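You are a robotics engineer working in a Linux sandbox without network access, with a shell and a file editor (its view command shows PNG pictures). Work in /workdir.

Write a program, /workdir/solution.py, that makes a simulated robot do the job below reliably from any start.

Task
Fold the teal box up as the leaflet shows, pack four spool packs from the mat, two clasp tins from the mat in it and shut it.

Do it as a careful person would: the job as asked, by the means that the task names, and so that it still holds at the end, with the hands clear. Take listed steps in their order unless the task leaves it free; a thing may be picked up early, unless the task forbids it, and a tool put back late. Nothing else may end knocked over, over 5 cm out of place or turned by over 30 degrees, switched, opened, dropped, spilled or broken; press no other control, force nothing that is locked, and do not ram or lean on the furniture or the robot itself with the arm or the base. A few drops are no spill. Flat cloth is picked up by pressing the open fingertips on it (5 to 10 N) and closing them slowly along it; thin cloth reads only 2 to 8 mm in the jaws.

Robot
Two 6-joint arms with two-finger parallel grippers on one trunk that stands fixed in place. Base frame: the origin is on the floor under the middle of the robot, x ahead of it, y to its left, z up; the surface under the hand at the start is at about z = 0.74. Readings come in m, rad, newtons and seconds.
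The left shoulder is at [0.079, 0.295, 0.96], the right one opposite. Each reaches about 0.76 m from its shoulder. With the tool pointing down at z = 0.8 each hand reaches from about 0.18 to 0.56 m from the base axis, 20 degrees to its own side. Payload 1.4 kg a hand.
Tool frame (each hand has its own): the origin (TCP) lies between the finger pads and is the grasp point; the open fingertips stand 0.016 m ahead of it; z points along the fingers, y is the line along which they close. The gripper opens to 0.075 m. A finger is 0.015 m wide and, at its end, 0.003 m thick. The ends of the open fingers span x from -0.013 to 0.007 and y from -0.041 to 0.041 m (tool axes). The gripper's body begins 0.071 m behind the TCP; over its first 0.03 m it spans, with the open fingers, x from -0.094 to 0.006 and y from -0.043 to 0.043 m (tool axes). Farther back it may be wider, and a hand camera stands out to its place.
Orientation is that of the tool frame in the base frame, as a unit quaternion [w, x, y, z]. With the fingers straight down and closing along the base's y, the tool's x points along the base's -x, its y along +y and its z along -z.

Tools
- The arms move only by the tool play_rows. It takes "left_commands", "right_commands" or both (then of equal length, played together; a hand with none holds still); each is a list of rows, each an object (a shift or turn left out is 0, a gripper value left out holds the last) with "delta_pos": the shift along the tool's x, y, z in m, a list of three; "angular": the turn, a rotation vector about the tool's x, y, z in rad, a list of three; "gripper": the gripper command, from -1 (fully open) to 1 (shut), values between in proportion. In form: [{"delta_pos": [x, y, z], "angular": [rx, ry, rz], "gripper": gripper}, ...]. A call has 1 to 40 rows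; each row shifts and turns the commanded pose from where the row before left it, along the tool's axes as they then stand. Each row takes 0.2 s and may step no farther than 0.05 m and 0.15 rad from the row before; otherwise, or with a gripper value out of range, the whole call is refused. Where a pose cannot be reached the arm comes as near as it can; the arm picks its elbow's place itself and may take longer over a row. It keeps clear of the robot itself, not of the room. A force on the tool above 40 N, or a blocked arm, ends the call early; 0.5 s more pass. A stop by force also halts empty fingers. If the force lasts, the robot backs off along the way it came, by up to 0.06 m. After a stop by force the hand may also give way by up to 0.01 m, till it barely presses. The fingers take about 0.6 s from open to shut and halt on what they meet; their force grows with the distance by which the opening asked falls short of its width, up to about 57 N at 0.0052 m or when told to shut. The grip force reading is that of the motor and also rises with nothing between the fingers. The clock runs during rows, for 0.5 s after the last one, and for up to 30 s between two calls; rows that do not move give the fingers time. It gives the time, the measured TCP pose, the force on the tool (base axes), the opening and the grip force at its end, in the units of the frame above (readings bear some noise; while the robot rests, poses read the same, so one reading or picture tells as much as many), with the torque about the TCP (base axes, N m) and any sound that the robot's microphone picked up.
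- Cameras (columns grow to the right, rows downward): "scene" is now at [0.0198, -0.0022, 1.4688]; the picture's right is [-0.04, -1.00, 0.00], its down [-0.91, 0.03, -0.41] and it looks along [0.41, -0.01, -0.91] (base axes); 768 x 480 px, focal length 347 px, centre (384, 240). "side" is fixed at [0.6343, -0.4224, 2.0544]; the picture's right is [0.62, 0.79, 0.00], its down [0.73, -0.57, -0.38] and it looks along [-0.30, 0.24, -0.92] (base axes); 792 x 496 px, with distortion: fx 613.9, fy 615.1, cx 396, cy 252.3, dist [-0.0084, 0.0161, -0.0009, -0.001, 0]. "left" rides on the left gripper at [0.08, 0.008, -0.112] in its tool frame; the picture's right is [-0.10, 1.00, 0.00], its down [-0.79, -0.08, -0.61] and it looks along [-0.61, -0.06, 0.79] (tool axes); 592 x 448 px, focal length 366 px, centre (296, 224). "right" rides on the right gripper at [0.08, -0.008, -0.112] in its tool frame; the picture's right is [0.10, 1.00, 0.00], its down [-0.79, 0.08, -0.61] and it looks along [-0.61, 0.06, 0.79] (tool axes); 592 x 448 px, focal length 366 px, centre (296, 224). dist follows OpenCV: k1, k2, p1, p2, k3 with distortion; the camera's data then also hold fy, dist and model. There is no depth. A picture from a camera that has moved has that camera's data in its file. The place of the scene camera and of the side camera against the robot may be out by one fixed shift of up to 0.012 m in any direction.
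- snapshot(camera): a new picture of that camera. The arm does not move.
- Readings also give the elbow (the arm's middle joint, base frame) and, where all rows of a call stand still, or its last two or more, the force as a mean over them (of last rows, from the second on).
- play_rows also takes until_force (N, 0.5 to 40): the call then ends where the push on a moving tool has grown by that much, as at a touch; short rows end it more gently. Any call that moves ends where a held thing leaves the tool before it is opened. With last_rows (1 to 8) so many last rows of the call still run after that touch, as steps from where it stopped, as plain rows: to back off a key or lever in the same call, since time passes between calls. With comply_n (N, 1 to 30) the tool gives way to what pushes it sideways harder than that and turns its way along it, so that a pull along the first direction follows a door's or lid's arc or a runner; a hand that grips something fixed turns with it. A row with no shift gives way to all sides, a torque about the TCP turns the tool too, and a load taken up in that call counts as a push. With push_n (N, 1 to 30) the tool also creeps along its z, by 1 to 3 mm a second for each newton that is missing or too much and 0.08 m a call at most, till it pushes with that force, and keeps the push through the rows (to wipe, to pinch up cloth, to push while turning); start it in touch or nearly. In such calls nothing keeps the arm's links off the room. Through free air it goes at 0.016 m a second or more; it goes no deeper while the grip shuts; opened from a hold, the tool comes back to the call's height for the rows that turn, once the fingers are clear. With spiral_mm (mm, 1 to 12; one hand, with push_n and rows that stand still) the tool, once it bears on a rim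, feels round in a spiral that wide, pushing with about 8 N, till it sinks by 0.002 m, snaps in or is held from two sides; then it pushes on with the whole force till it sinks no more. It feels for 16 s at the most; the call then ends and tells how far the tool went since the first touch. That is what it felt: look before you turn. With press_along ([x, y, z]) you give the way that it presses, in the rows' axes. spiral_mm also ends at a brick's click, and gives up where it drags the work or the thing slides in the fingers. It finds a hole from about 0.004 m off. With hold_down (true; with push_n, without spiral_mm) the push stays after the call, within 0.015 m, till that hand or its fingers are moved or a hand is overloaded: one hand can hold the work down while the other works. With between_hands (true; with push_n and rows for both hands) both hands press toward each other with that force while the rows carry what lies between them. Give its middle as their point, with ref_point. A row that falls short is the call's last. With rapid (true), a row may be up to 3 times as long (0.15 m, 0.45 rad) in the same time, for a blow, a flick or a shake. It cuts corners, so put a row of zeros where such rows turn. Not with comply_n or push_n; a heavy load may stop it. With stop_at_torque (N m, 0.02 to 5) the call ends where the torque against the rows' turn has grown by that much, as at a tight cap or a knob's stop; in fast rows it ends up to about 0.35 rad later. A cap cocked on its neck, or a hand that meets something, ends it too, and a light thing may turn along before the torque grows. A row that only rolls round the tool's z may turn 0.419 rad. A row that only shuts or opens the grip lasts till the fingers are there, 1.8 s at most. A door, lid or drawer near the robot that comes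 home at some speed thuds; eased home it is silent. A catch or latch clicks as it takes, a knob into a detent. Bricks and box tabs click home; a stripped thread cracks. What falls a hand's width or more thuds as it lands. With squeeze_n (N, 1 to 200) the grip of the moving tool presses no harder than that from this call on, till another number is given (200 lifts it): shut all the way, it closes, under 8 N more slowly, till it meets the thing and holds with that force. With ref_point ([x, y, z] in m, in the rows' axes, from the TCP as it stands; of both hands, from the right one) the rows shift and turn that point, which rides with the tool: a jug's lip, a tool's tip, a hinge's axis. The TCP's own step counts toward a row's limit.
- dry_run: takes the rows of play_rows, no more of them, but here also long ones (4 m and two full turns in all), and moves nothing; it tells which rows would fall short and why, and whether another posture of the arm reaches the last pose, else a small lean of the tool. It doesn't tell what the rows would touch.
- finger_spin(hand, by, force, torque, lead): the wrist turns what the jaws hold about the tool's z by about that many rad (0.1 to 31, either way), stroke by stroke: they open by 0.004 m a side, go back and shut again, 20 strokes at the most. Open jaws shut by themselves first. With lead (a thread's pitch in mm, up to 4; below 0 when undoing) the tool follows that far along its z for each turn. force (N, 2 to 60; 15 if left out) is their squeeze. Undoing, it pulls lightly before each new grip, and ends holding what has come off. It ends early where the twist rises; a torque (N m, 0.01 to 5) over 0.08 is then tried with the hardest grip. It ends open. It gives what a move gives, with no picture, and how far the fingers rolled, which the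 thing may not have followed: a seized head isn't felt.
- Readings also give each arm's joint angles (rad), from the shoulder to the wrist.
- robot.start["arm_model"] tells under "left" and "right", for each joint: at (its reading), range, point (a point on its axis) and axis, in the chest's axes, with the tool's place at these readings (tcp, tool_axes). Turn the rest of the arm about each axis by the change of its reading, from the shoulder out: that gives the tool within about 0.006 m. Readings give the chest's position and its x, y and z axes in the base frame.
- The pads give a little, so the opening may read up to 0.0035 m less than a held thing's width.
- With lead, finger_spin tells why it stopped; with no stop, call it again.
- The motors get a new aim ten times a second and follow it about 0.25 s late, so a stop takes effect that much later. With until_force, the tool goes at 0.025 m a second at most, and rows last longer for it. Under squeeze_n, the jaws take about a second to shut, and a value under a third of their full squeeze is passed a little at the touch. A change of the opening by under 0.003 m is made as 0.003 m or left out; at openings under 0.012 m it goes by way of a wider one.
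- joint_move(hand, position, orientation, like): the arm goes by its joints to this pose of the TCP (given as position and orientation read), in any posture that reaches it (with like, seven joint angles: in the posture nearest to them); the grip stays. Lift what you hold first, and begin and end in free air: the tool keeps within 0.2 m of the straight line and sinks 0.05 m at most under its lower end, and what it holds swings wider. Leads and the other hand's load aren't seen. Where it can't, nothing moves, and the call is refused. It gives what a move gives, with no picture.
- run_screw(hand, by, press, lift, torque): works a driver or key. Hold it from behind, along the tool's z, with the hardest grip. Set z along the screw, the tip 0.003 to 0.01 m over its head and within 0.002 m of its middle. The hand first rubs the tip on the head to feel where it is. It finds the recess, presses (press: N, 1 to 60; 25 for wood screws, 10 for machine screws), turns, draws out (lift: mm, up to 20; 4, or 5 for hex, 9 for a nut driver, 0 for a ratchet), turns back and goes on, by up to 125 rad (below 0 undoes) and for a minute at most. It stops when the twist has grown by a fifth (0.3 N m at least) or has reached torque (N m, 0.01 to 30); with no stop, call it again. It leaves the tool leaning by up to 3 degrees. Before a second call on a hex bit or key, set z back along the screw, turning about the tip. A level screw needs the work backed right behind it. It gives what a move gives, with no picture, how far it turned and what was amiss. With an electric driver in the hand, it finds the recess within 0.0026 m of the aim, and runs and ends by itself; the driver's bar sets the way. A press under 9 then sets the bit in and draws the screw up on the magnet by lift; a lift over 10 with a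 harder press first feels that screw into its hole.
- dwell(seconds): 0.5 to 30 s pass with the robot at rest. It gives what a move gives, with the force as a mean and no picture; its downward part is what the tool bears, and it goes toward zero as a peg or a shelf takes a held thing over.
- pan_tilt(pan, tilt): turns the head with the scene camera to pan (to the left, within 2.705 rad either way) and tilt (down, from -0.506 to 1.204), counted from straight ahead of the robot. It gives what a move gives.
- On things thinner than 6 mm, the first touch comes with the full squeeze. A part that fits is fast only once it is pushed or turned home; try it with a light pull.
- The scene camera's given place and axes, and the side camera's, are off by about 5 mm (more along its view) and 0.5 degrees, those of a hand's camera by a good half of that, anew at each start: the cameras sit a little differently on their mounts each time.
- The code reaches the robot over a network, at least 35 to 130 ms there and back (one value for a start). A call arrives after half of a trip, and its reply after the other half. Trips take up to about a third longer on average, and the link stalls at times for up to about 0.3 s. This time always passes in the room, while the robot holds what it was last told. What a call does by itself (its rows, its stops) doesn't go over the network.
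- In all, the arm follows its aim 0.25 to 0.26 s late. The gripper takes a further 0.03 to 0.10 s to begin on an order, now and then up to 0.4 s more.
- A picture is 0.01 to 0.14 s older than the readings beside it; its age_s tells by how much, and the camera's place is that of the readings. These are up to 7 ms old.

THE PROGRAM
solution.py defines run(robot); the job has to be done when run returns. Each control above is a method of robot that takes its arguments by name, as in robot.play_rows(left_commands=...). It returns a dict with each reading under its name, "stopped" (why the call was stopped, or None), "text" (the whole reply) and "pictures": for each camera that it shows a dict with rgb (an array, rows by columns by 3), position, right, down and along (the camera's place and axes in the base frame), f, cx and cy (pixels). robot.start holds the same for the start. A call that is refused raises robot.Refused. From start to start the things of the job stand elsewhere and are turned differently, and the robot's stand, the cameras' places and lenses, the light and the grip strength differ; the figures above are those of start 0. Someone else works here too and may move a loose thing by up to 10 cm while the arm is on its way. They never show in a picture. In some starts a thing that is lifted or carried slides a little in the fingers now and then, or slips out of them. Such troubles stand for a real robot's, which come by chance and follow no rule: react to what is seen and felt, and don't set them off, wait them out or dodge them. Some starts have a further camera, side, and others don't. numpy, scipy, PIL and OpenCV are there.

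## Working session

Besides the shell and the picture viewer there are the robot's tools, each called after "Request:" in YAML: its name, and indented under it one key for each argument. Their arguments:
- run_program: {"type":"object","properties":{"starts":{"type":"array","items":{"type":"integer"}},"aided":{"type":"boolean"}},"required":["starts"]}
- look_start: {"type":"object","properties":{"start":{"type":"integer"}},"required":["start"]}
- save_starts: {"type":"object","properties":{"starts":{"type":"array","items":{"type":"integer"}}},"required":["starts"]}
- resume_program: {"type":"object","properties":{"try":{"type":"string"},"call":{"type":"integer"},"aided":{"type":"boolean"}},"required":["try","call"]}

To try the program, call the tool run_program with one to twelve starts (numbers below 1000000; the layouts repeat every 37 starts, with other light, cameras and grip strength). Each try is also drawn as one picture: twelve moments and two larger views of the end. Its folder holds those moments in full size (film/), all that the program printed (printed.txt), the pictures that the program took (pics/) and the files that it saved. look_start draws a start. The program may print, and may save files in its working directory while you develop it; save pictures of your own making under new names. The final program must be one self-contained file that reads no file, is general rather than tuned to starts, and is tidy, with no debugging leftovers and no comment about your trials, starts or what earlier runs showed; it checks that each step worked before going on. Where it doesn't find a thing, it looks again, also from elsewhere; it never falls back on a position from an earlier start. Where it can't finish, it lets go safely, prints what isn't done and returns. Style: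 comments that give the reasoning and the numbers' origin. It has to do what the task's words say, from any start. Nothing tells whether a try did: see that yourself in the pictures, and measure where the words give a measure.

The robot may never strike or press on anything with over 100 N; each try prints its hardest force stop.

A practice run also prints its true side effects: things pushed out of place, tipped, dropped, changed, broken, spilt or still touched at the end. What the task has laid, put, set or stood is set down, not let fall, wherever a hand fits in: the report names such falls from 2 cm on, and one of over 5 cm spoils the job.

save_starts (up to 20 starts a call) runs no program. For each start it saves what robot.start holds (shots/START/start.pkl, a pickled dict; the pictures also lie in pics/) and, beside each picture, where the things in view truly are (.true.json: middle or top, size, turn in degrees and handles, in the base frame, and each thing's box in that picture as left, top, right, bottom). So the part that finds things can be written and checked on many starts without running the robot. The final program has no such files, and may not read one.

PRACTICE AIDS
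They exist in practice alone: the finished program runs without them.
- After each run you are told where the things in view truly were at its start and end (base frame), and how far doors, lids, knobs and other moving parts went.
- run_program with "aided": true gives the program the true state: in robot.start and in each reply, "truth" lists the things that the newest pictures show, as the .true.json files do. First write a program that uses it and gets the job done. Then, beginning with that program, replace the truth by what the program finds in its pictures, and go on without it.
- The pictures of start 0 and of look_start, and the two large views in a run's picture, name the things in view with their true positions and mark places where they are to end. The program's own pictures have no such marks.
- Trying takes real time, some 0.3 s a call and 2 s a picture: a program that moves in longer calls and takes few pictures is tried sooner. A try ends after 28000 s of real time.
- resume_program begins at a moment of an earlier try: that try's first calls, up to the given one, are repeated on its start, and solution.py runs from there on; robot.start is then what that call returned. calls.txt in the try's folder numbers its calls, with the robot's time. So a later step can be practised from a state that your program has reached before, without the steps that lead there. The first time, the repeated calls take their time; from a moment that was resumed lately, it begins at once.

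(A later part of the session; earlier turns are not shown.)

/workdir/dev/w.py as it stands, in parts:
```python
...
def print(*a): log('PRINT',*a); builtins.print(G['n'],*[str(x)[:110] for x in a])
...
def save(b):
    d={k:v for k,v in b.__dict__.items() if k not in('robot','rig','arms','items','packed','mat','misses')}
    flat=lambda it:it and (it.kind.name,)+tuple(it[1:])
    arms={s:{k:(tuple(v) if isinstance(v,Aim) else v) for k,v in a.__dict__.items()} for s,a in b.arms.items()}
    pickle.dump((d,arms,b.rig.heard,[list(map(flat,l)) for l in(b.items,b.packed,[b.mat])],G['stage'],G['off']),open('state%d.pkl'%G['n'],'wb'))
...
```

Request:
run_program:
  starts: [1011,1008,1012,1013,1014,1015,1016,1017,1018,1019,1020,1021]

```text
start 1011: the program ran to its end; ended at 2049 s after 723 calls; force stops 1, the hardest at 40 N; side effects: none; picture: runs/112_start1011/film.png
truly, at the start (base frame, m): teal box middle [0.421, -0.184, 0.741], turned 159.0 degrees; spool pack middle [0.546, 0.2, 0.759], turned 95.0 degrees; teal box inside top [0.421, -0.186, 0.743], turned 159.0 degrees; spool pack middle [0.563, 0.107, 0.759], turned 104.0 degrees; spool pack middle [0.459, 0.184, 0.759], turned 106.0 degrees; spool pack middle [0.476, 0.091, 0.759], turned 98.0 degrees; clasp tin middle [0.389, 0.075, 0.756], turned 100.0 degrees; clasp tin middle [0.372, 0.168, 0.756], turned 100.0 degrees; teal box right side middle [0.306, -0.141, 0.741], turned to -0.0 degrees (shut 90.0, open 0.0); teal box right front ear middle [0.346, -0.035, 0.741], turned to -0.0 degrees (shut 90.0, open 0.0); teal box front wall middle [0.462, -0.079, 0.741], turned to -0.0 degrees (shut 90.0, open 0.0); teal box right back ear middle [0.266, -0.246, 0.741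], turned to 0.0 degrees (shut 90.0, open 0.0); teal box wall top middle [0.472, -0.051, 0.741], turned to -0.0 degrees (shut 90.0, open 0.0); teal box inner wall middle [0.483, -0.023, 0.741], turned to -0.0 degrees (shut 90.0, open 0.0); teal box back wall middle [0.381, -0.29, 0.741], turned to -0.0 degrees (shut 90.0, open 0.0); mat middle [0.468, 0.138, 0.742], turned 100.0 degrees
truly, at the end (base frame, m): teal box middle [0.387, -0.137, 0.741], turned -179.0 degrees; spool pack middle [0.429, -0.195, 0.757], turned -178.0 degrees; teal box inside top [0.387, -0.138, 0.743], turned -179.0 degrees; spool pack middle [0.349, -0.197, 0.757], turned -179.0 degrees; spool pack middle [0.351, -0.147, 0.757], turned -1.0 degrees; spool pack middle [0.428, -0.151, 0.757], turned 2.0 degrees; clasp tin middle [0.428, -0.097, 0.754], turned 110.0 degrees; clasp tin middle [0.347, -0.101, 0.754], turned 91.0 degrees; teal box right back ear middle [0.322, -0.221, 0.768], turned to 89.5 degrees (shut 90.0, open 0.0); teal box back wall middle [0.389, -0.224, 0.768], turned to 87.8 degrees (shut 90.0, open 0.0)
truly, parts that move: teal box right side turns from 90 (shut) to 0 (open) degrees: -0 at the start, -0 to 150.6 on the way, 90.1 at the end; teal box right front ear turns from 90 (shut) to 0 (open) degrees: -0 at the start, -37.3 to 154.3 on the way, 89.6 at the end; teal box front wall turns from 90 (shut) to 0 (open) degrees: -0 at the start, -1.8 to 90.5 on the way, 89.5 at the end; teal box right back ear turns from 90 (shut) to 0 (open) degrees: 0 at the start, -37.7 to 154.4 on the way, 89.5 at the end; teal box wall top turns from 90 (shut) to 0 (open) degrees: -0 at the start, -0.3 to 98.4 on the way, 82 at the end; teal box inner wall turns from 90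 (shut) to 0 (open) degrees: -0 at the start, -1.3 to 99.6 on the way, 97.1 at the end; teal box back wall turns from 90 (shut) to 0 (open) degrees: -0 at the start, -1 to 90.5 on the way, 87.8 at the end; teal box lid flap turns from 90 (shut) to 0 (open) degrees: 0 at the start, 0 to 111.5 on the way, 85.3 at the end
wall top: stopped in row 2 (right hand): the force on the tool passed its limit at 40 N (the readings are from after the stop); the commanded pose is now the measured one
The box is folded, packed and shut.

start 1008: the program ran to its end; ended at 2167 s after 768 calls; force stops 0; side effects: none; picture: runs/112_start1008/film.png
truly, at the start (base frame, m): teal box middle [0.397, -0.143, 0.741], turned -173.0 degrees; spool pack middle [0.456, 0.171, 0.759], turned -85.0 degrees; teal box inside top [0.397, -0.145, 0.743], turned -173.0 degrees; spool pack middle [0.368, 0.173, 0.759], turned -96.0 degrees; spool pack middle [0.371, 0.267, 0.759], turned -87.0 degrees; spool pack middle [0.459, 0.265, 0.759], turned -93.0 degrees; clasp tin middle [0.544, 0.169, 0.756], turned -91.0 degrees; clasp tin middle [0.547, 0.263, 0.756], turned -91.0 degrees; teal box right front ear middle [0.262, -0.046, 0.741], turned to -0.0 degrees (shut 90.0, open 0.0); teal box right side middle [0.275, -0.157, 0.741], turned to 0.0 degrees (shut 90.0, open 0.0); mat middle [0.457, 0.218, 0.742], turned -91.0 degrees; teal box front wall middle [0.384, -0.031, 0.741], turned to -0.0 degrees (shut 90.0, open 0.0); teal box wall top middle [0.38, -0.001, 0.741], turned to -0.0 degrees (shut 90.0, open 0.0); teal box inner wall middle [0.377, 0.028, 0.741], turned to -0.0 degrees (shut 90.0, open 0.0); teal box right back ear middle [0.288, -0.269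, 0.741], turned to 0.0 degrees (shut 90.0, open 0.0); teal box back wall middle [0.41, -0.256, 0.741], turned to -0.0 degrees (shut 90.0, open 0.0)
truly, at the end (base frame, m): teal box middle [0.383, -0.133, 0.741], turned 180.0 degrees; spool pack middle [0.341, -0.19, 0.757], turned 0.0 degrees; teal box inside top [0.383, -0.134, 0.743], turned 180.0 degrees; spool pack middle [0.423, -0.193, 0.757], turned 0.0 degrees; spool pack middle [0.34, -0.138, 0.757], turned 176.0 degrees; spool pack middle [0.421, -0.148, 0.757], turned 0.0 degrees; clasp tin middle [0.423, -0.093, 0.754], turned -148.0 degrees; clasp tin middle [0.342, -0.094, 0.754], turned 113.0 degrees; mat middle [0.457, 0.218, 0.742], turned -91.0 degrees; teal box right back ear middle [0.315, -0.215, 0.768], turned to 91.3 degrees (shut 90.0, open 0.0); teal box back wall middle [0.382, -0.22, 0.768], turned to 89.0 degrees (shut 90.0, open 0.0)
truly, parts that move: teal box right front ear turns from 90 (shut) to 0 (open) degrees: -0 at the start, -32.7 to 154.8 on the way, 89.6 at the end; teal box right side turns from 90 (shut) to 0 (open) degrees: 0 at the start, 0 to 149.5 on the way, 89.6 at the end; teal box front wall turns from 90 (shut) to 0 (open) degrees: -0 at the start, -2.7 to 90.7 on the way, 89.5 at the end; teal box wall top turns from 90 (shut) to 0 (open) degrees: -0 at the start, -0.2 to 98.8 on the way, 81 at the end; teal box inner wall turns from 90 (shut) to 0 (open) degrees: -0 at the start, -1.5 to 102.1 on the way, 98.2 at the end; teal box right back ear turns from 90 (shut) to 0 (open) degrees: 0 at the start, -33.1 to 154 on the way, 91.3 at the end; teal box back wall turns from 90 (shut) to 0 (open) degrees: -0 at the start, -0.6 to 90.5 on the way, 89 at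 the end; teal box right lid wing turns from 90 (shut) to 0 (open) degrees: 0 at the start, 0 to 149.3 on the way, 88.1 at the end
spool pack: the spool pack seems to have been moved
clasp tin: the clasp tin seems to have been moved
The box is folded, packed and shut.

start 1012: the program ran to its end; ended at 2325 s after 872 calls; force stops 2, the hardest at 40 N; side effects: none; picture: runs/112_start1012/film.png
truly, at the start (base frame, m): teal box middle [0.489, -0.252, 0.741], turned 159.0 degrees; spool pack middle [0.607, 0.055, 0.759], turned 82.0 degrees; teal box inside top [0.489, -0.254, 0.743], turned 159.0 degrees; spool pack middle [0.54, 0.165, 0.759], turned 84.0 degrees; spool pack middle [0.626, 0.147, 0.759], turned 73.0 degrees; spool pack middle [0.52, 0.072, 0.759], turned 76.0 degrees; clasp tin middle [0.434, 0.09, 0.756], turned 78.0 degrees; clasp tin middle [0.453, 0.182, 0.756], turned 78.0 degrees; teal box right front ear middle [0.415, -0.103, 0.741], turned to -0.0 degrees (shut 90.0, open 0.0); teal box right side middle [0.375, -0.208, 0.741], turned to 0.0 degrees (shut 90.0, open 0.0); teal box right back ear middle [0.334, -0.313, 0.741], turned to 0.0 degrees (shut 90.0, open 0.0); teal box front wall middle [0.53, -0.146, 0.741], turned to -0.0 degrees (shut 90.0, open 0.0); teal box wall top middle [0.541, -0.119, 0.741], turned to -0.0 degrees (shut 90.0, open 0.0); mat middle [0.53, 0.118, 0.742], turned 78.0 degrees; teal box inner wall middle [0.552, -0.091, 0.741], turned to -0.0 degrees (shut 90.0, open 0.0); teal box back wall middle [0.448, -0.358, 0.741], turned to -0.0 degrees (shut 90.0, open 0.0)
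truly, at the end (base frame, m): teal box middle [0.409, -0.115, 0.741], turned -180.0 degrees; spool pack middle [0.367, -0.173, 0.757], turned -180.0 degrees; spool pack middle [0.45, -0.173, 0.757], turned -180.0 degrees; spool pack middle [0.367, -0.123, 0.757], turned -2.0 degrees; spool pack middle [0.45, -0.128, 0.757], turned -180.0 degrees; clasp tin middle [0.449, -0.073, 0.754], turned 129.0 degrees; clasp tin middle [0.368, -0.077, 0.754], turned 94.0 degrees; teal box right back ear middle [0.342, -0.198, 0.768], turned to 89.5 degrees (shut 90.0, open 0.0); teal box back wall middle [0.409, -0.202, 0.768], turned to 88.2 degrees (shut 90.0, open 0.0)
truly, parts that move: teal box right front ear turns from 90 (shut) to 0 (open) degrees: -0 at the start, -26.1 to 155.2 on the way, 89.6 at the end; teal box right side turns from 90 (shut) to 0 (open) degrees: 0 at the start, 0 to 147.2 on the way, 89.6 at the end; teal box right back ear turns from 90 (shut) to 0 (open) degrees: 0 at the start, -26.4 to 154 on the way, 89.5 at the end; teal box front wall turns from 90 (shut) to 0 (open) degrees: -0 at the start, -1.6 to 90.6 on the way, 89.5 at the end; teal box wall top turns from 90 (shut) to 0 (open) degrees: -0 at the start, -0.2 to 98.6 on the way, 80.8 at the end; teal box inner wall turns from 90 (shut) to 0 (open) degrees: -0 at the start, -0 to 107.4 on the way, 98.4 at the end; teal box back wall turns from 90 (shut) to 0 (open) degrees: -0 at the start, -1.2 to 90.5 on the way, 88.2 at the end; teal box right lid wing turns from 90 (shut) to 0 (open) degrees: 0 at the start, -0.1 to 150.4 on the way, 88.1 at the end
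wall top: stopped in row 3 (right hand): the force on the tool passed its limit at 40 N (the readings are from after the stop); the commanded pose is now the measured one
near wing: stopped in row 2 (right hand): the force on the tool passed its limit at 40 N (the readings are from after the stop); the commanded pose is now the measured one
The box is folded, packed and shut.

start 1013: the program ran to its end; ended at 2200 s after 792 calls; force stops 0; side effects: none; picture: runs/112_start1013/film.png
truly, at the start (base frame, m): teal box middle [0.458, -0.199, 0.741], turned 174.0 degrees; spool pack middle [0.4, 0.103, 0.759], turned -97.0 degrees; teal box inside top [0.458, -0.201, 0.743], turned 174.0 degrees; spool pack middle [0.492, 0.193, 0.759], turned -94.0 degrees; spool pack middle [0.404, 0.197, 0.759], turned -88.0 degrees; spool pack middle [0.488, 0.1, 0.759], turned -86.0 degrees; clasp tin middle [0.576, 0.096, 0.756], turned -92.0 degrees; clasp tin middle [0.58, 0.19, 0.756], turned -92.0 degrees; teal box right front ear middle [0.347, -0.074, 0.741], turned to -0.0 degrees (shut 90.0, open 0.0); mat middle [0.49, 0.147, 0.742], turned -92.0 degrees; teal box right side middle [0.336, -0.186, 0.741], turned to 0.0 degrees (shut 90.0, open 0.0); teal box front wall middle [0.47, -0.086, 0.741], turned to -0.0 degrees (shut 90.0, open 0.0); teal box wall top middle [0.473, -0.057, 0.741], turned to -0.0 degrees (shut 90.0, open 0.0); teal box inner wall middle [0.476, -0.027, 0.741], turned to -0.0 degrees (shut 90.0, open 0.0); teal box right back ear middle [0.324, -0.298, 0.741], turned to 0.0 degrees (shut 90.0, open 0.0); teal box back wall middle [0.446, -0.312, 0.741], turned to -0.0 degrees (shut 90.0, open 0.0)
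truly, at the end (base frame, m): teal box middle [0.389, -0.13, 0.741], turned 179.0 degrees; spool pack middle [0.349, -0.189, 0.757], turned 179.0 degrees; teal box inside top [0.389, -0.132, 0.743], turned 179.0 degrees; spool pack middle [0.43, -0.19, 0.757], turned 0.0 degrees; spool pack middle [0.349, -0.136, 0.757], turned 175.0 degrees; spool pack middle [0.429, -0.145, 0.757], turned 0.0 degrees; clasp tin middle [0.429, -0.093, 0.754], turned 173.0 degrees; clasp tin middle [0.35, -0.092, 0.754], turned 151.0 degrees; teal box right back ear middle [0.321, -0.213, 0.768], turned to 89.7 degrees (shut 90.0, open 0.0); teal box back wall middle [0.388, -0.218, 0.768], turned to 87.9 degrees (shut 90.0, open 0.0); teal box left back ear middle [0.455, -0.214, 0.768], turned to 89.5 degrees (shut 90.0, open 0.0)
truly, parts that move: teal box right front ear turns from 90 (shut) to 0 (open) degrees: -0 at the start, -32.3 to 155 on the way, 89.6 at the end; teal box right side turns from 90 (shut) to 0 (open) degrees: 0 at the start, 0 to 149.4 on the way, 89.3 at the end; teal box front wall turns from 90 (shut) to 0 (open) degrees: -0 at the start, -1.4 to 90.6 on the way, 89.5 at the end; teal box wall top turns from 90 (shut) to 0 (open) degrees: -0 at the start, -0.3 to 98.6 on the way, 89.7 at the end; teal box inner wall turns from 90 (shut) to 0 (open) degrees: -0 at the start, -0 to 110.6 on the way, 89.6 at the end; teal box right back ear turns from 90 (shut) to 0 (open) degrees: 0 at the start, -32.7 to 154.4 on the way, 89.7 at the end; teal box back wall turns from 90 (shut) to 0 (open) degrees: -0 at the start, -0.4 to 90.5 on the way, 87.9 at the end; teal box right lid wing turns from 90 (shut) to 0 (open) degrees: 0 at the start, 0 to 152.4 on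 the way, 90.3 at the end
clasp tin: the clasp tin seems to have been moved
clasp tin: the clasp tin seems to have been moved
The box is folded, packed and shut.

start 1014: the program ran to its end; ended at 1949 s after 712 calls; force stops 0; side effects: none; picture: runs/112_start1014/film.png
truly, at the start (base frame, m): teal box middle [0.407, -0.151, 0.741], turned -179.0 degrees; spool pack middle [0.447, 0.251, 0.759], turned -88.0 degrees; teal box inside top [0.407, -0.153, 0.743], turned -179.0 degrees; spool pack middle [0.453, 0.157, 0.759], turned -80.0 degrees; spool pack middle [0.359, 0.245, 0.759], turned -82.0 degrees; spool pack middle [0.366, 0.151, 0.759], turned -91.0 degrees; clasp tin middle [0.535, 0.257, 0.756], turned -86.0 degrees; clasp tin middle [0.541, 0.163, 0.756], turned -86.0 degrees; teal box right front ear middle [0.282, -0.04, 0.741], turned to -0.0 degrees (shut 90.0, open 0.0); teal box right side middle [0.283, -0.152, 0.741], turned to 0.0 degrees (shut 90.0, open 0.0); teal box front wall middle [0.405, -0.038, 0.741], turned to -0.0 degrees (shut 90.0, open 0.0); teal box wall top middle [0.405, -0.008, 0.741], turned to -0.0 degrees (shut 90.0, open 0.0); teal box inner wall middle [0.405, 0.022, 0.741], turned to -0.0 degrees (shut 90.0, open 0.0); mat middle [0.45, 0.204, 0.742], turned -86.0 degrees; teal box right back ear middle [0.285, -0.265, 0.741], turned to 0.0 degrees (shut 90.0, open 0.0); teal box back wall middle [0.408, -0.264, 0.741], turned to -0.0 degrees (shut 90.0, open 0.0)
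truly, at the end (base frame, m): teal box middle [0.387, -0.143, 0.741], turned -180.0 degrees; spool pack middle [0.425, -0.201, 0.757], turned -179.0 degrees; teal box inside top [0.387, -0.145, 0.743], turned -180.0 degrees; spool pack middle [0.346, -0.202, 0.757], turned 0.0 degrees; spool pack middle [0.344, -0.149, 0.757], turned 178.0 degrees; spool pack middle [0.427, -0.153, 0.757], turned -180.0 degrees; clasp tin middle [0.342, -0.105, 0.754], turned -112.0 degrees; clasp tin middle [0.427, -0.103, 0.754], turned -151.0 degrees; teal box right back ear middle [0.32, -0.227, 0.768], turned to 90.3 degrees (shut 90.0, open 0.0); teal box back wall middle [0.387, -0.23, 0.768], turned to 88.4 degrees (shut 90.0, open 0.0); mat middle [0.45, 0.204, 0.742], turned -86.0 degrees; teal box left back ear middle [0.454, -0.226, 0.768], turned to 89.5 degrees (shut 90.0, open 0.0); teal box right lid wing middle [0.294, -0.148, 0.77], turned to 88.1 degrees (shut 90.0, open 0.0); teal box right side middle [0.29, -0.144, 0.768], turned to 89.6 degrees (shut 90.0, open 0.0)
truly, parts that move: teal box right front ear turns from 90 (shut) to 0 (open) degrees: -0 at the start, -33 to 155.2 on the way, 89.6 at the end; teal box right side turns from 90 (shut) to 0 (open) degrees: 0 at the start, 0 to 149.6 on the way, 89.6 at the end; teal box front wall turns from 90 (shut) to 0 (open) degrees: -0 at the start, -1.6 to 90.5 on the way, 89.5 at the end; teal box wall top turns from 90 (shut) to 0 (open) degrees: -0 at the start, -0.2 to 98.3 on the way, 90 at the end; teal box inner wall turns from 90 (shut) to 0 (open) degrees: -0 at the start, -0.4 to 109.7 on the way, 89.3 at the end; teal box right back ear turns from 90 (shut) to 0 (open) degrees: 0 at the start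, -33.4 to 154.5 on the way, 90.3 at the end; teal box back wall turns from 90 (shut) to 0 (open) degrees: -0 at the start, -2.3 to 90.5 on the way, 88.4 at the end; teal box right lid wing turns from 90 (shut) to 0 (open) degrees: 0 at the start, 0 to 150.4 on the way, 88.1 at the end
clasp tin: the clasp tin seems to have been moved
The box is folded, packed and shut.

start 1015: the program ran to its end; ended at 2017 s after 713 calls; force stops 0; side effects: none; picture: runs/112_start1015/film.png
truly, at the start (base frame, m): teal box middle [0.532, -0.23, 0.741], turned 155.0 degrees; spool pack middle [0.422, 0.094, 0.759], turned -97.0 degrees; teal box inside top [0.531, -0.231, 0.743], turned 155.0 degrees; spool pack middle [0.513, 0.185, 0.759], turned -94.0 degrees; spool pack middle [0.51, 0.091, 0.759], turned -86.0 degrees; spool pack middle [0.425, 0.188, 0.759], turned -88.0 degrees; clasp tin middle [0.601, 0.183, 0.756], turned -92.0 degrees; clasp tin middle [0.598, 0.089, 0.756], turned -92.0 degrees; teal box right side middle [0.42, -0.177, 0.741], turned to 0.0 degrees (shut 90.0, open 0.0); teal box right front ear middle [0.468, -0.075, 0.741], turned to -0.0 degrees (shut 90.0, open 0.0); teal box right back ear middle [0.373, -0.279, 0.741], turned to 0.0 degrees (shut 90.0, open 0.0); teal box front wall middle [0.58, -0.127, 0.741], turned to -0.0 degrees (shut 90.0, open 0.0); teal box wall top middle [0.593, -0.1, 0.741], turned to -0.0 degrees (shut 90.0, open 0.0); teal box back wall middle [0.483, -0.332, 0.741], turned to -0.0 degrees (shut 90.0, open 0.0); teal box inner wall middle [0.605, -0.074, 0.741], turned to -0.0 degrees (shut 90.0, open 0.0); teal box right lid wing middle [0.334, -0.385, 0.741], turned to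 0.0 degrees (shut 90.0, open 0.0)
truly, at the end (base frame, m): teal box middle [0.394, -0.187, 0.741], turned -171.0 degrees; spool pack middle [0.439, -0.242, 0.757], turned -169.0 degrees; teal box inside top [0.394, -0.189, 0.743], turned -171.0 degrees; spool pack middle [0.513, 0.185, 0.759], turned -94.0 degrees; spool pack middle [0.51, 0.091, 0.759], turned -86.0 degrees; spool pack middle [0.425, 0.188, 0.759], turned -88.0 degrees; clasp tin middle [0.601, 0.183, 0.756], turned -92.0 degrees; clasp tin middle [0.598, 0.089, 0.756], turned -92.0 degrees; teal box right lid wing middle [0.333, -0.393, 0.83], turned to 91.1 degrees (shut 90.0, open 0.0); teal box lid flap middle [0.435, -0.456, 0.874], turned to 58.2 degrees (shut 90.0, open 0.0); teal box lid middle [0.424, -0.387, 0.811], turned to -1.1 degrees (shut 90.0, open 0.0); teal box right back ear middle [0.34, -0.28, 0.768], turned to 89.5 degrees (shut 90.0, open 0.0); teal box left lid wing middle [0.515, -0.365, 0.83], turned to 86.9 degrees (shut 90.0, open 0.0); teal box back wall middle [0.41, -0.295, 0.755], turned to 31.6 degrees (shut 90.0, open 0.0); teal box right side middle [0.298, -0.202, 0.768], turned to 90.1 degrees (shut 90.0, open 0.0); teal box left back ear middle [0.472, -0.26, 0.767], turned to 87.6 degrees (shut 90.0, open 0.0)
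truly, parts that move: teal box right side turns from 90 (shut) to 0 (open) degrees: 0 at the start, 0 to 149 on the way, 90.1 at the end; teal box right front ear turns from 90 (shut) to 0 (open) degrees: -0 at the start, -30.6 to 154.1 on the way, 89.6 at the end; teal box right back ear turns from 90 (shut) to 0 (open) degrees: 0 at the start, -31 to 154.4 on the way, 89.5 at the end; teal box front wall turns from 90 (shut) to 0 (open) degrees: -0 at the start, -2.3 to 90.5 on the way, 89.6 at the end; teal box wall top turns from 90 (shut) to 0 (open) degrees: -0 at the start, -0.3 to 98.5 on the way, 80.4 at the end; teal box back wall turns from 90 (shut) to 0 (open) degrees: -0 at the start, -0.5 to 34.2 on the way, 31.6 at the end; teal box inner wall turns from 90 (shut) to 0 (open) degrees: -0 at the start, -0.3 to 109.2 on the way, 98.7 at the end; teal box right lid wing turns from 90 (shut) to 0 (open) degrees: 0 at the start, 0 to 153.1 on the way, 91.1 at the end
Not done: only 0 of the 6 items are packed.

start 1016: the program ran to its end; ended at 1977 s after 724 calls; force stops 0; side effects: none; picture: runs/112_start1016/film.png
truly, at the start (base frame, m): teal box middle [0.483, -0.115, 0.741], turned 167.0 degrees; spool pack middle [0.526, 0.253, 0.759], turned -92.0 degrees; teal box inside top [0.483, -0.116, 0.743], turned 167.0 degrees; spool pack middle [0.526, 0.159, 0.759], turned -84.0 degrees; spool pack middle [0.438, 0.253, 0.759], turned -86.0 degrees; spool pack middle [0.438, 0.159, 0.759], turned -95.0 degrees; clasp tin middle [0.614, 0.159, 0.756], turned -90.0 degrees; clasp tin middle [0.614, 0.253, 0.756], turned -90.0 degrees; teal box right side middle [0.363, -0.086, 0.741], turned to -0.0 degrees (shut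 90.0, open 0.0); teal box right front ear middle [0.39, 0.023, 0.741], turned to -0.0 degrees (shut 90.0, open 0.0); teal box right back ear middle [0.337, -0.196, 0.741], turned to 0.0 degrees (shut 90.0, open 0.0); teal box front wall middle [0.509, -0.004, 0.741], turned to -0.0 degrees (shut 90.0, open 0.0); teal box wall top middle [0.516, 0.025, 0.741], turned to -0.0 degrees (shut 90.0, open 0.0); teal box back wall middle [0.457, -0.225, 0.741], turned to -0.0 degrees (shut 90.0, open 0.0); teal box inner wall middle [0.523, 0.053, 0.741], turned to -0.0 degrees (shut 90.0, open 0.0); teal box right lid wing middle [0.322, -0.307, 0.741], turned to 0.0 degrees (shut 90.0, open 0.0)
truly, at the end (base frame, m): teal box middle [0.456, -0.101, 0.741], turned -175.0 degrees; spool pack middle [0.421, -0.164, 0.757], turned 5.0 degrees; teal box inside top [0.456, -0.102, 0.743], turned -175.0 degrees; spool pack middle [0.502, -0.153, 0.757], turned 6.0 degrees; spool pack middle [0.421, -0.116, 0.757], turned -174.0 degrees; spool pack middle [0.499, -0.109, 0.757], turned -174.0 degrees; clasp tin middle [0.416, -0.067, 0.754], turned -162.0 degrees; clasp tin middle [0.494, -0.056, 0.754], turned 176.0 degrees
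truly, parts that move: teal box right side turns from 90 (shut) to 0 (open) degrees: -0 at the start, -0 to 147.5 on the way, 90 at the end; teal box right front ear turns from 90 (shut) to 0 (open) degrees: -0 at the start, -26.8 to 154.9 on the way, 89.6 at the end; teal box right back ear turns from 90 (shut) to 0 (open) degrees: 0 at the start, -27.1 to 154.4 on the way, 89.6 at the end; teal box front wall turns from 90 (shut) to 0 (open) degrees: -0 at the start, -2 to 90.6 on the way, 89.5 at the end; teal box wall top turns from 90 (shut) to 0 (open) degrees: -0 at the start, -0.3 to 97.9 on the way, 81.4 at the end; teal box back wall turns from 90 (shut) to 0 (open) degrees: -0 at the start, -1.1 to 90.5 on the way, 89.1 at the end; teal box inner wall turns from 90 (shut) to 0 (open) degrees: -0 at the start, -0.4 to 100.3 on the way, 97.7 at the end; teal box right lid wing turns from 90 (shut) to 0 (open) degrees: 0 at the start, 0 to 149.8 on the way, 88.1 at the end
clasp tin: the clasp tin seems to have been moved
The box is folded, packed and shut.

start 1017: the program ran to its end; ended at 2210 s after 815 calls; force stops 0; side effects: none; picture: runs/112_start1017/film.png
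truly, at the start (base frame, m): teal box middle [0.496, -0.102, 0.741], turned 162.0 degrees; spool pack middle [0.45, 0.278, 0.759], turned -100.0 degrees; teal box inside top [0.496, -0.104, 0.743], turned 162.0 degrees; spool pack middle [0.513, 0.166, 0.759], turned -98.0 degrees; spool pack middle [0.535, 0.257, 0.759], turned -106.0 degrees; spool pack middle [0.427, 0.187, 0.759], turned -109.0 degrees; clasp tin middle [0.599, 0.145, 0.756], turned -104.0 degrees; clasp tin middle [0.621, 0.237, 0.756], turned -104.0 degrees; teal box right side middle [0.379, -0.065, 0.741], turned to 0.0 degrees (shut 90.0, open 0.0); teal box right back ear middle [0.345, -0.173, 0.741], turned to 0.0 degrees (shut 90.0, open 0.0); teal box right front ear middle [0.413, 0.042, 0.741], turned to -0.0 degrees (shut 90.0, open 0.0); teal box right lid wing middle [0.321, -0.283, 0.741], turned to 0.0 degrees (shut 90.0, open 0.0); teal box back wall middle [0.462, -0.21, 0.741], turned to -0.0 degrees (shut 90.0, open 0.0); teal box front wall middle [0.53, 0.006, 0.741], turned to -0.0 degrees (shut 90.0, open 0.0); teal box wall top middle [0.539, 0.034, 0.741], turned to -0.0 degrees (shut 90.0, open 0.0); teal box lid middle [0.429, -0.313, 0.741], turned to 0.0 degrees (shut 90.0, open 0.0)
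truly, at the end (base frame, m): teal box middle [0.473, 0.018, 0.741], turned 179.0 degrees; spool pack middle [0.434, -0.041, 0.757], turned -3.0 degrees; teal box inside top [0.473, 0.016, 0.743], turned 179.0 degrees; spool pack middle [0.51, -0.042, 0.757], turned 0.0 degrees; spool pack middle [0.436, 0.013, 0.757], turned 178.0 degrees; spool pack middle [0.512, 0.002, 0.757], turned 0.0 degrees; clasp tin middle [0.515, 0.054, 0.754], turned -131.0 degrees; clasp tin middle [0.434, 0.057, 0.754], turned -153.0 degrees
truly, parts that move: teal box right side turns from 90 (shut) to 0 (open) degrees: 0 at the start, 0 to 148.1 on the way, 89.7 at the end; teal box right back ear turns from 90 (shut) to 0 (open) degrees: 0 at the start, -27.8 to 153.7 on the way, 89.5 at the end; teal box right front ear turns from 90 (shut) to 0 (open) degrees: -0 at the start, -27.8 to 154.5 on the way, 89.6 at the end; teal box right lid wing turns from 90 (shut) to 0 (open) degrees: 0 at the start, 0 to 149.6 on the way, 88.1 at the end; teal box back wall turns from 90 (shut) to 0 (open) degrees: -0 at the start, -1.2 to 90.5 on the way, 87.7 at the end; teal box front wall turns from 90 (shut) to 0 (open) degrees: -0 at the start, -1.3 to 90.5 on the way, 89.5 at the end; teal box wall top turns from 90 (shut) to 0 (open) degrees: -0 at the start, -0.3 to 98.6 on the way, 90.5 at the end; teal box lid turns from 90 (shut) to 0 (open) degrees: 0 at the start, -0.6 to 94.4 on the way, 94.4 at the end
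near wall: the right hand cannot reach [ 0.401 -0.09   0.754]
spool pack: the spool pack is not squarely in the jaws
spool pack: the spool pack seems to have been moved
The box is folded, packed and shut.

start 1018: the program ran to its end; ended at 2128 s after 769 calls; force stops 0; side effects: none; picture: runs/112_start1018/film.png
truly, at the start (base frame, m): teal box middle [0.486, -0.226, 0.741], turned 177.0 degrees; spool pack middle [0.514, 0.056, 0.759], turned -85.0 degrees; teal box inside top [0.486, -0.227, 0.743], turned 177.0 degrees; spool pack middle [0.428, 0.151, 0.759], turned -87.0 degrees; spool pack middle [0.426, 0.057, 0.759], turned -96.0 degrees; spool pack middle [0.516, 0.15, 0.759], turned -93.0 degrees; clasp tin middle [0.602, 0.054, 0.756], turned -91.0 degrees; clasp tin middle [0.604, 0.148, 0.756], turned -91.0 degrees; teal box right front ear middle [0.371, -0.106, 0.741], turned to -0.0 degrees (shut 90.0, open 0.0); teal box right side middle [0.364, -0.218, 0.741], turned to 0.0 degrees (shut 90.0, open 0.0); teal box front wall middle [0.493, -0.113, 0.741], turned to -0.0 degrees (shut 90.0, open 0.0); teal box wall top middle [0.495, -0.083, 0.741], turned to -0.0 degrees (shut 90.0, open 0.0); teal box inner wall middle [0.497, -0.053, 0.741], turned to -0.0 degrees (shut 90.0, open 0.0); teal box right back ear middle [0.357, -0.331, 0.741], turned to 0.0 degrees (shut 90.0, open 0.0); teal box back wall middle [0.48, -0.339, 0.741], turned to -0.0 degrees (shut 90.0, open 0.0); mat middle [0.515, 0.103, 0.742], turned -91.0 degrees
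truly, at the end (base frame, m): teal box middle [0.388, -0.139, 0.741], turned 178.0 degrees; spool pack middle [0.425, -0.197, 0.757], turned -1.0 degrees; spool pack middle [0.347, -0.197, 0.757], turned -2.0 degrees; spool pack middle [0.429, -0.147, 0.757], turned 179.0 degrees; spool pack middle [0.351, -0.143, 0.757], turned 177.0 degrees; clasp tin middle [0.353, -0.099, 0.754], turned -171.0 degrees; clasp tin middle [0.429, -0.101, 0.754], turned -157.0 degrees; teal box right back ear middle [0.318, -0.22, 0.768], turned to 89.5 degrees (shut 90.0, open 0.0); teal box back wall middle [0.385, -0.226, 0.768], turned to 87.7 degrees (shut 90.0, open 0.0); teal box left back ear middle [0.453, -0.224, 0.768], turned to 89.5 degrees (shut 90.0, open 0.0)
truly, parts that move: teal box right front ear turns from 90 (shut) to 0 (open) degrees: -0 at the start, -33.7 to 155.3 on the way, 89.6 at the end; teal box right side turns from 90 (shut) to 0 (open) degrees: 0 at the start, 0 to 149.7 on the way, 89.9 at the end; teal box front wall turns from 90 (shut) to 0 (open) degrees: -0 at the start, -1.6 to 90.5 on the way, 89.5 at the end; teal box wall top turns from 90 (shut) to 0 (open) degrees: -0 at the start, -0.2 to 98.4 on the way, 91.4 at the end; teal box inner wall turns from 90 (shut) to 0 (open) degrees: -0 at the start, -0.1 to 110.3 on the way, 87.9 at the end; teal box right back ear turns from 90 (shut) to 0 (open) degrees: 0 at the start, -34.1 to 154.5 on the way, 89.5 at the end; teal box back wall turns from 90 (shut) to 0 (open) degrees: -0 at the start, -0.5 to 90.5 on the way, 87.7 at the end; teal box right lid wing turns from 90 (shut) to 0 (open) degrees: 0 at the start, 0 to 150.1 on the way, 88.1 at the end
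spool pack: the spool pack seems to have been moved
The box is folded, packed and shut.

start 1019: the program ran to its end; ended at 1951 s after 706 calls; force stops 0; side effects: none; picture: runs/112_start1019/film.png
truly, at the start (base frame, m): teal box middle [0.482, -0.147, 0.741], turned -163.0 degrees; spool pack middle [0.596, 0.273, 0.759], turned 95.0 degrees; teal box inside top [0.482, -0.148, 0.743], turned -163.0 degrees; spool pack middle [0.526, 0.165, 0.759], turned 98.0 degrees; spool pack middle [0.613, 0.181, 0.759], turned 104.0 degrees; spool pack middle [0.509, 0.257, 0.759], turned 106.0 degrees; clasp tin middle [0.44, 0.149, 0.756], turned 100.0 degrees; clasp tin middle [0.423, 0.241, 0.756], turned 100.0 degrees; teal box right front ear middle [0.331, -0.076, 0.741], turned to -0.0 degrees (shut 90.0, open 0.0); teal box right side middle [0.364, -0.183, 0.741], turned to 0.0 degrees (shut 90.0, open 0.0); teal box front wall middle [0.448, -0.039, 0.741], turned to -0.0 degrees (shut 90.0, open 0.0); teal box wall top middle [0.439, -0.01, 0.741], turned to -0.0 degrees (shut 90.0, open 0.0); teal box inner wall middle [0.43, 0.018, 0.741], turned to -0.0 degrees (shut 90.0, open 0.0); teal box right back ear middle [0.397, -0.291, 0.741], turned to 0.0 degrees (shut 90.0, open 0.0); teal box back wall middle [0.515, -0.255, 0.741], turned to -0.0 degrees (shut 90.0, open 0.0); teal box left front ear middle [0.566, -0.003, 0.741], turned to -0.0 degrees (shut 90.0, open 0.0)
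truly, at the end (base frame, m): teal box middle [0.427, -0.09, 0.741], turned -158.0 degrees; spool pack middle [0.412, -0.157, 0.757], turned -158.0 degrees; spool pack middle [0.486, -0.126, 0.757], turned -158.0 degrees; spool pack middle [0.473, -0.084, 0.757], turned 22.0 degrees; spool pack middle [0.392, -0.112, 0.757], turned 19.0 degrees; clasp tin middle [0.45, -0.039, 0.754], turned 113.0 degrees; clasp tin middle [0.376, -0.071, 0.754], turned 154.0 degrees; teal box right back ear middle [0.396, -0.192, 0.768], turned to 90.8 degrees (shut 90.0, open 0.0)
truly, parts that move: teal box right front ear turns from 90 (shut) to 0 (open) degrees: -0 at the start, -31.6 to 154.8 on the way, 89.6 at the end; teal box right side turns from 90 (shut) to 0 (open) degrees: 0 at the start, 0 to 149.2 on the way, 88.7 at the end; teal box front wall turns from 90 (shut) to 0 (open) degrees: -0 at the start, -1.4 to 90.5 on the way, 89.5 at the end; teal box wall top turns from 90 (shut) to 0 (open) degrees: -0 at the start, -0.3 to 98.4 on the way, 81 at the end; teal box inner wall turns from 90 (shut) to 0 (open) degrees: -0 at the start, -0.1 to 100.2 on the way, 98.1 at the end; teal box right back ear turns from 90 (shut) to 0 (open) degrees: 0 at the start, -32 to 154.5 on the way, 90.8 at the end; teal box back wall turns from 90 (shut) to 0 (open) degrees: -0 at the start, -1.2 to 90.4 on the way, 88.8 at the end; teal box left front ear turns from 90 (shut) to 0 (open) degrees: -0 at the start, -28.4 to 154.2 on the way, 89.6 at the end
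spool pack: the spool pack is not squarely in the jaws
spool pack: the spool pack seems to have been moved
clasp tin: the clasp tin seems to have been moved
The box is folded, packed and shut.

start 1020: the program ran to its end; ended at 1998 s after 723 calls; force stops 0; side effects: none; picture: runs/112_start1020/film.png
truly, at the start (base frame, m): teal box middle [0.433, -0.264, 0.741], turned 171.0 degrees; spool pack middle [0.481, 0.043, 0.759], turned 98.0 degrees; teal box inside top [0.432, -0.266, 0.743], turned 171.0 degrees; spool pack middle [0.387, 0.13, 0.759], turned 100.0 degrees; spool pack middle [0.475, 0.136, 0.759], turned 89.0 degrees; spool pack middle [0.394, 0.036, 0.759], turned 92.0 degrees; clasp tin middle [0.306, 0.03, 0.756], turned 94.0 degrees; clasp tin middle [0.299, 0.124, 0.756], turned 94.0 degrees; mat middle [0.39, 0.083, 0.742], turned 94.0 degrees; teal box right front ear middle [0.329, -0.133, 0.741], turned to -0.0 degrees (shut 90.0, open 0.0); teal box right side middle [0.311, -0.244, 0.741], turned to 0.0 degrees (shut 90.0, open 0.0); teal box front wall middle [0.451, -0.152, 0.741], turned to -0.0 degrees (shut 90.0, open 0.0); teal box wall top middle [0.456, -0.123, 0.741], turned to -0.0 degrees (shut 90.0, open 0.0); teal box inner wall middle [0.46, -0.094, 0.741], turned to -0.0 degrees (shut 90.0, open 0.0); teal box right back ear middle [0.293, -0.355, 0.741], turned to 0.0 degrees (shut 90.0, open 0.0); teal box back wall middle [0.414, -0.376, 0.741], turned to -0.0 degrees (shut 90.0, open 0.0)
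truly, at the end (base frame, m): teal box middle [0.38, -0.134, 0.741], turned 179.0 degrees; spool pack middle [0.419, -0.194, 0.757], turned 179.0 degrees; spool pack middle [0.341, -0.194, 0.757], turned -1.0 degrees; spool pack middle [0.342, -0.14, 0.757], turned -5.0 degrees; clasp tin middle [0.42, -0.093, 0.754], turned 93.0 degrees; clasp tin middle [0.338, -0.093, 0.754], turned 72.0 degrees; teal box right back ear middle [0.312, -0.217, 0.768], turned to 89.5 degrees (shut 90.0, open 0.0); teal box back wall middle [0.379, -0.222, 0.768], turned to 87.9 degrees (shut 90.0, open 0.0); teal box left back ear middle [0.447, -0.219, 0.768], turned to 89.7 degrees (shut 90.0, open 0.0); teal box right lid wing middle [0.288, -0.137, 0.77], turned to 88.1 degrees (shut 90.0, open 0.0); teal box right side middle [0.284, -0.133, 0.768], turned to 89.7 degrees (shut 90.0, open 0.0)
truly, parts that move: teal box right front ear turns from 90 (shut) to 0 (open) degrees: -0 at the start, -33.2 to 155 on the way, 89.6 at the end; teal box right side turns from 90 (shut) to 0 (open) degrees: 0 at the start, 0 to 149.7 on the way, 89.7 at the end; teal box front wall turns from 90 (shut) to 0 (open) degrees: -0 at the start, -1.7 to 90.5 on the way, 89.5 at the end; teal box wall top turns from 90 (shut) to 0 (open) degrees: -0 at the start, -0.3 to 98.3 on the way, 87 at the end; teal box inner wall turns from 90 (shut) to 0 (open) degrees: -0 at the start, -0 to 110.2 on the way, 92.2 at the end; teal box right back ear turns from 90 (shut) to 0 (open) degrees: 0 at the start, -33.6 to 154.1 on the way, 89.5 at the end; teal box back wall turns from 90 (shut) to 0 (open) degrees: -0 at the start, -1 to 90.5 on the way, 87.9 at the end; teal box right lid wing turns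 from 90 (shut) to 0 (open) degrees: 0 at the start, 0 to 151.3 on the way, 88.1 at the end
The box is folded, packed and shut.

start 1021: the program ran to its end; ended at 2077 s after 763 calls; force stops 1, the hardest at 40 N; side effects: none; picture: runs/112_start1021/film.png
truly, at the start (base frame, m): teal box middle [0.485, -0.14, 0.741], turned -177.0 degrees; spool pack middle [0.515, 0.26, 0.759], turned 114.0 degrees; teal box inside top [0.485, -0.142, 0.743], turned -177.0 degrees; spool pack middle [0.628, 0.198, 0.759], turned 112.0 degrees; spool pack middle [0.599, 0.288, 0.759], turned 103.0 degrees; spool pack middle [0.544, 0.171, 0.759], turned 106.0 degrees; clasp tin middle [0.461, 0.144, 0.756], turned 108.0 degrees; clasp tin middle [0.431, 0.233, 0.756], turned 108.0 degrees; teal box right side middle [0.362, -0.148, 0.741], turned to 0.0 degrees (shut 90.0, open 0.0); teal box right front ear middle [0.355, -0.035, 0.741], turned to -0.0 degrees (shut 90.0, open 0.0); teal box front wall middle [0.478, -0.027, 0.741], turned to -0.0 degrees (shut 90.0, open 0.0); teal box right back ear middle [0.369, -0.26, 0.741], turned to 0.0 degrees (shut 90.0, open 0.0); teal box wall top middle [0.476, 0.003, 0.741], turned to -0.0 degrees (shut 90.0, open 0.0); teal box inner wall middle [0.474, 0.032, 0.741], turned to -0.0 degrees (shut 90.0, open 0.0); teal box back wall middle [0.491, -0.253, 0.741], turned to -0.0 degrees (shut 90.0, open 0.0); teal box right lid wing middle [0.386, -0.371, 0.741], turned to 0.0 degrees (shut 90.0, open 0.0)
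truly, at the end (base frame, m): teal box middle [0.402, -0.118, 0.741], turned -180.0 degrees; spool pack middle [0.439, -0.177, 0.757], turned -180.0 degrees; spool pack middle [0.359, -0.176, 0.757], turned -179.0 degrees; spool pack middle [0.443, -0.128, 0.757], turned 2.0 degrees; spool pack middle [0.358, -0.121, 0.757], turned -2.0 degrees; clasp tin middle [0.439, -0.081, 0.754], turned 90.0 degrees; clasp tin middle [0.364, -0.077, 0.754], turned 69.0 degrees; teal box right back ear middle [0.335, -0.201, 0.768], turned to 91.1 degrees (shut 90.0, open 0.0); teal box back wall middle [0.402, -0.205, 0.768], turned to 88.8 degrees (shut 90.0, open 0.0); teal box left back ear middle [0.469, -0.201, 0.768], turned to 89.6 degrees (shut 90.0, open 0.0)
truly, parts that move: teal box right side turns from 90 (shut) to 0 (open) degrees: 0 at the start, 0 to 146.1 on the way, 88.7 at the end; teal box right front ear turns from 90 (shut) to 0 (open) degrees: -0 at the start, -22.9 to 155 on the way, 89.6 at the end; teal box front wall turns from 90 (shut) to 0 (open) degrees: -0 at the start, -2.8 to 90.5 on the way, 89.5 at the end; teal box right back ear turns from 90 (shut) to 0 (open) degrees: 0 at the start, -23.2 to 154.1 on the way, 91.1 at the end; teal box wall top turns from 90 (shut) to 0 (open) degrees: -0 at the start, -0.2 to 98.6 on the way, 80.7 at the end; teal box inner wall turns from 90 (shut) to 0 (open) degrees: -0 at the start, -0.5 to 105.6 on the way, 98.4 at the end; teal box back wall turns from 90 (shut) to 0 (open) degrees: -0 at the start, -1.6 to 90.5 on the way, 88.8 at the end; teal box right lid wing turns from 90 (shut) to 0 (open) degrees: 0 at the start, 0 to 150 on the way, 88.1 at the end
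back wall: stopped in row 4 (left hand): the force on the tool passed its limit at 40 N (the readings are from after the stop); the commanded pose is now the measured one
The box is folded, packed and shut.
```

```bash
cd /workdir; cp solution.py /tmp/solution_112.py; ls runs/112_start1015 runs/112_start1015/film; tail -30 runs/112_start1015/calls.txt | cut -c1-200; cat runs/112_start1015/printed.txt
```

```text
runs/112_start1015:
calls.txt
film
film.png
pics
printed.txt
solution.py

runs/112_start1015/film:
00_0s.png
01_558s.png
02_965s.png
03_1279s.png
04_1394s.png
05_1497s.png
06_1591s.png
07_1645s.png
08_1702s.png
09_1840s.png
10_1948s.png
11_2017s.png
684 1934.1 s play_rows
685 1935.9 s play_rows
686 1939.1 s play_rows
687 1946.7 s play_rows
688 1947.5 s joint_move
689 1947.5 s snapshot
690 1958.3 s play_rows
691 1959.0 s joint_move
692 1962.8 s play_rows
693 1967.6 s play_rows
694 1970.3 s play_rows
695 1977.6 s play_rows
696 1978.3 s joint_move
697 1978.4 s snapshot
698 1984.4 s play_rows
699 1985.2 s joint_move
700 1988.9 s play_rows
701 1990.6 s play_rows
702 1993.8 s play_rows
703 1997.6 s play_rows
704 1998.4 s joint_move
705 1998.4 s snapshot
706 2004.4 s play_rows
707 2005.1 s joint_move
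708 2007.3 s play_rows
709 2009.1 s play_rows
710 2012.2 s play_rows
711 2016.6 s play_rows
712 2017.4 s joint_move
713 2017.5 s snapshot
Not done: only 0 of the 6 items are packed.
```

View /workdir/runs/112_start1015/film.png

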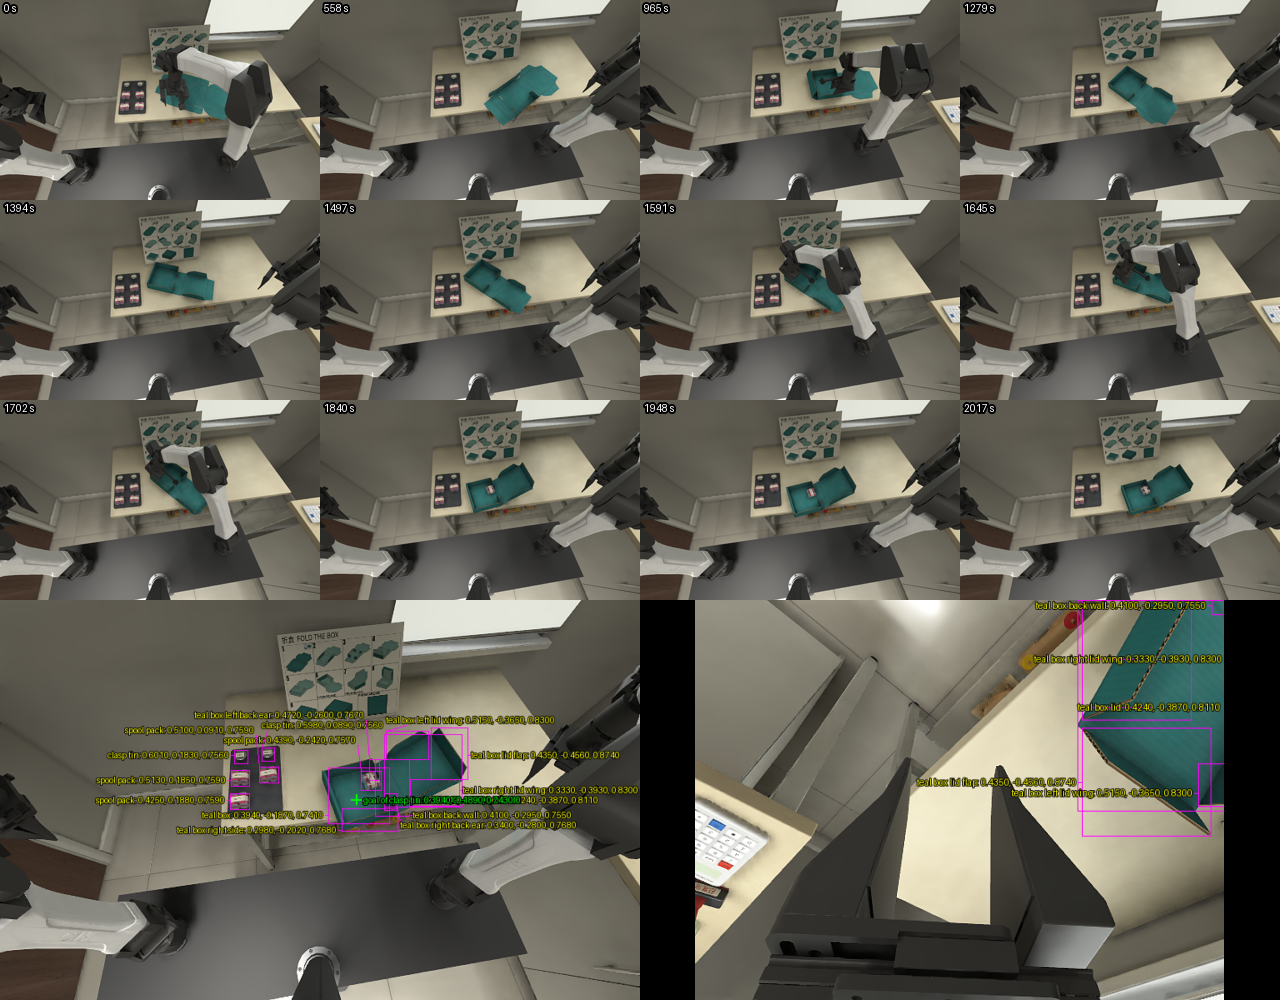

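```bash
cd /workdir; python3 - <<'E'
from PIL import Image, ImageDraw
import glob
S=[1011,1008,1012,1013,1014,1015,1016,1017,1018,1019,1020,1021]
W,H=420,330
M=Image.new('RGB',(W*4,H*3))
for i,s in enumerate(S):
    f=sorted(glob.glob(f'runs/112_start{s}/film/*.png'))[-1]
    im=Image.open(f).convert('RGB')
    if i==0: print(im.size)
    import numpy as np
    a=np.asarray(im).astype(int)
    m=(a[...,1]-a[...,0]>25)&(a[...,2]-a[...,0]>20)
    import cv2
    n,l,st,c=cv2.connectedComponentsWithStats(m.astype('uint8'))
    k=1+np.argmax(st[1:,4]); cx,cy=c[k]
    w,h=210,165
    cr=im.crop((int(cx-w/2),int(cy-h/2),int(cx+w/2),int(cy+h/2))).resize((W,H),Image.LANCZOS)
    ImageDraw.Draw(cr).text((5,5),str(s),fill=(255,255,0))
    M.paste(cr,(W*(i%4),H*(i//4)))
M.save('view/ends112.png')
E
ls runs/112_start1015/pics | tail -30
```

```text
(640, 400)
644_scene.json
644_scene.png
647_scene.json
647_scene.png
653_scene.json
653_scene.png
656_scene.json
656_scene.png
670_scene.json
670_scene.png
673_right.json
673_right.png
684_scene.json
684_scene.png
692_scene.json
692_scene.png
700_scene.json
700_scene.png
708_scene.json
708_scene.png
716_scene.json
716_scene.png
724_scene.json
724_scene.png
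732_scene.json
732_scene.png
740_scene.json
740_scene.png
748_scene.json
748_scene.png
```

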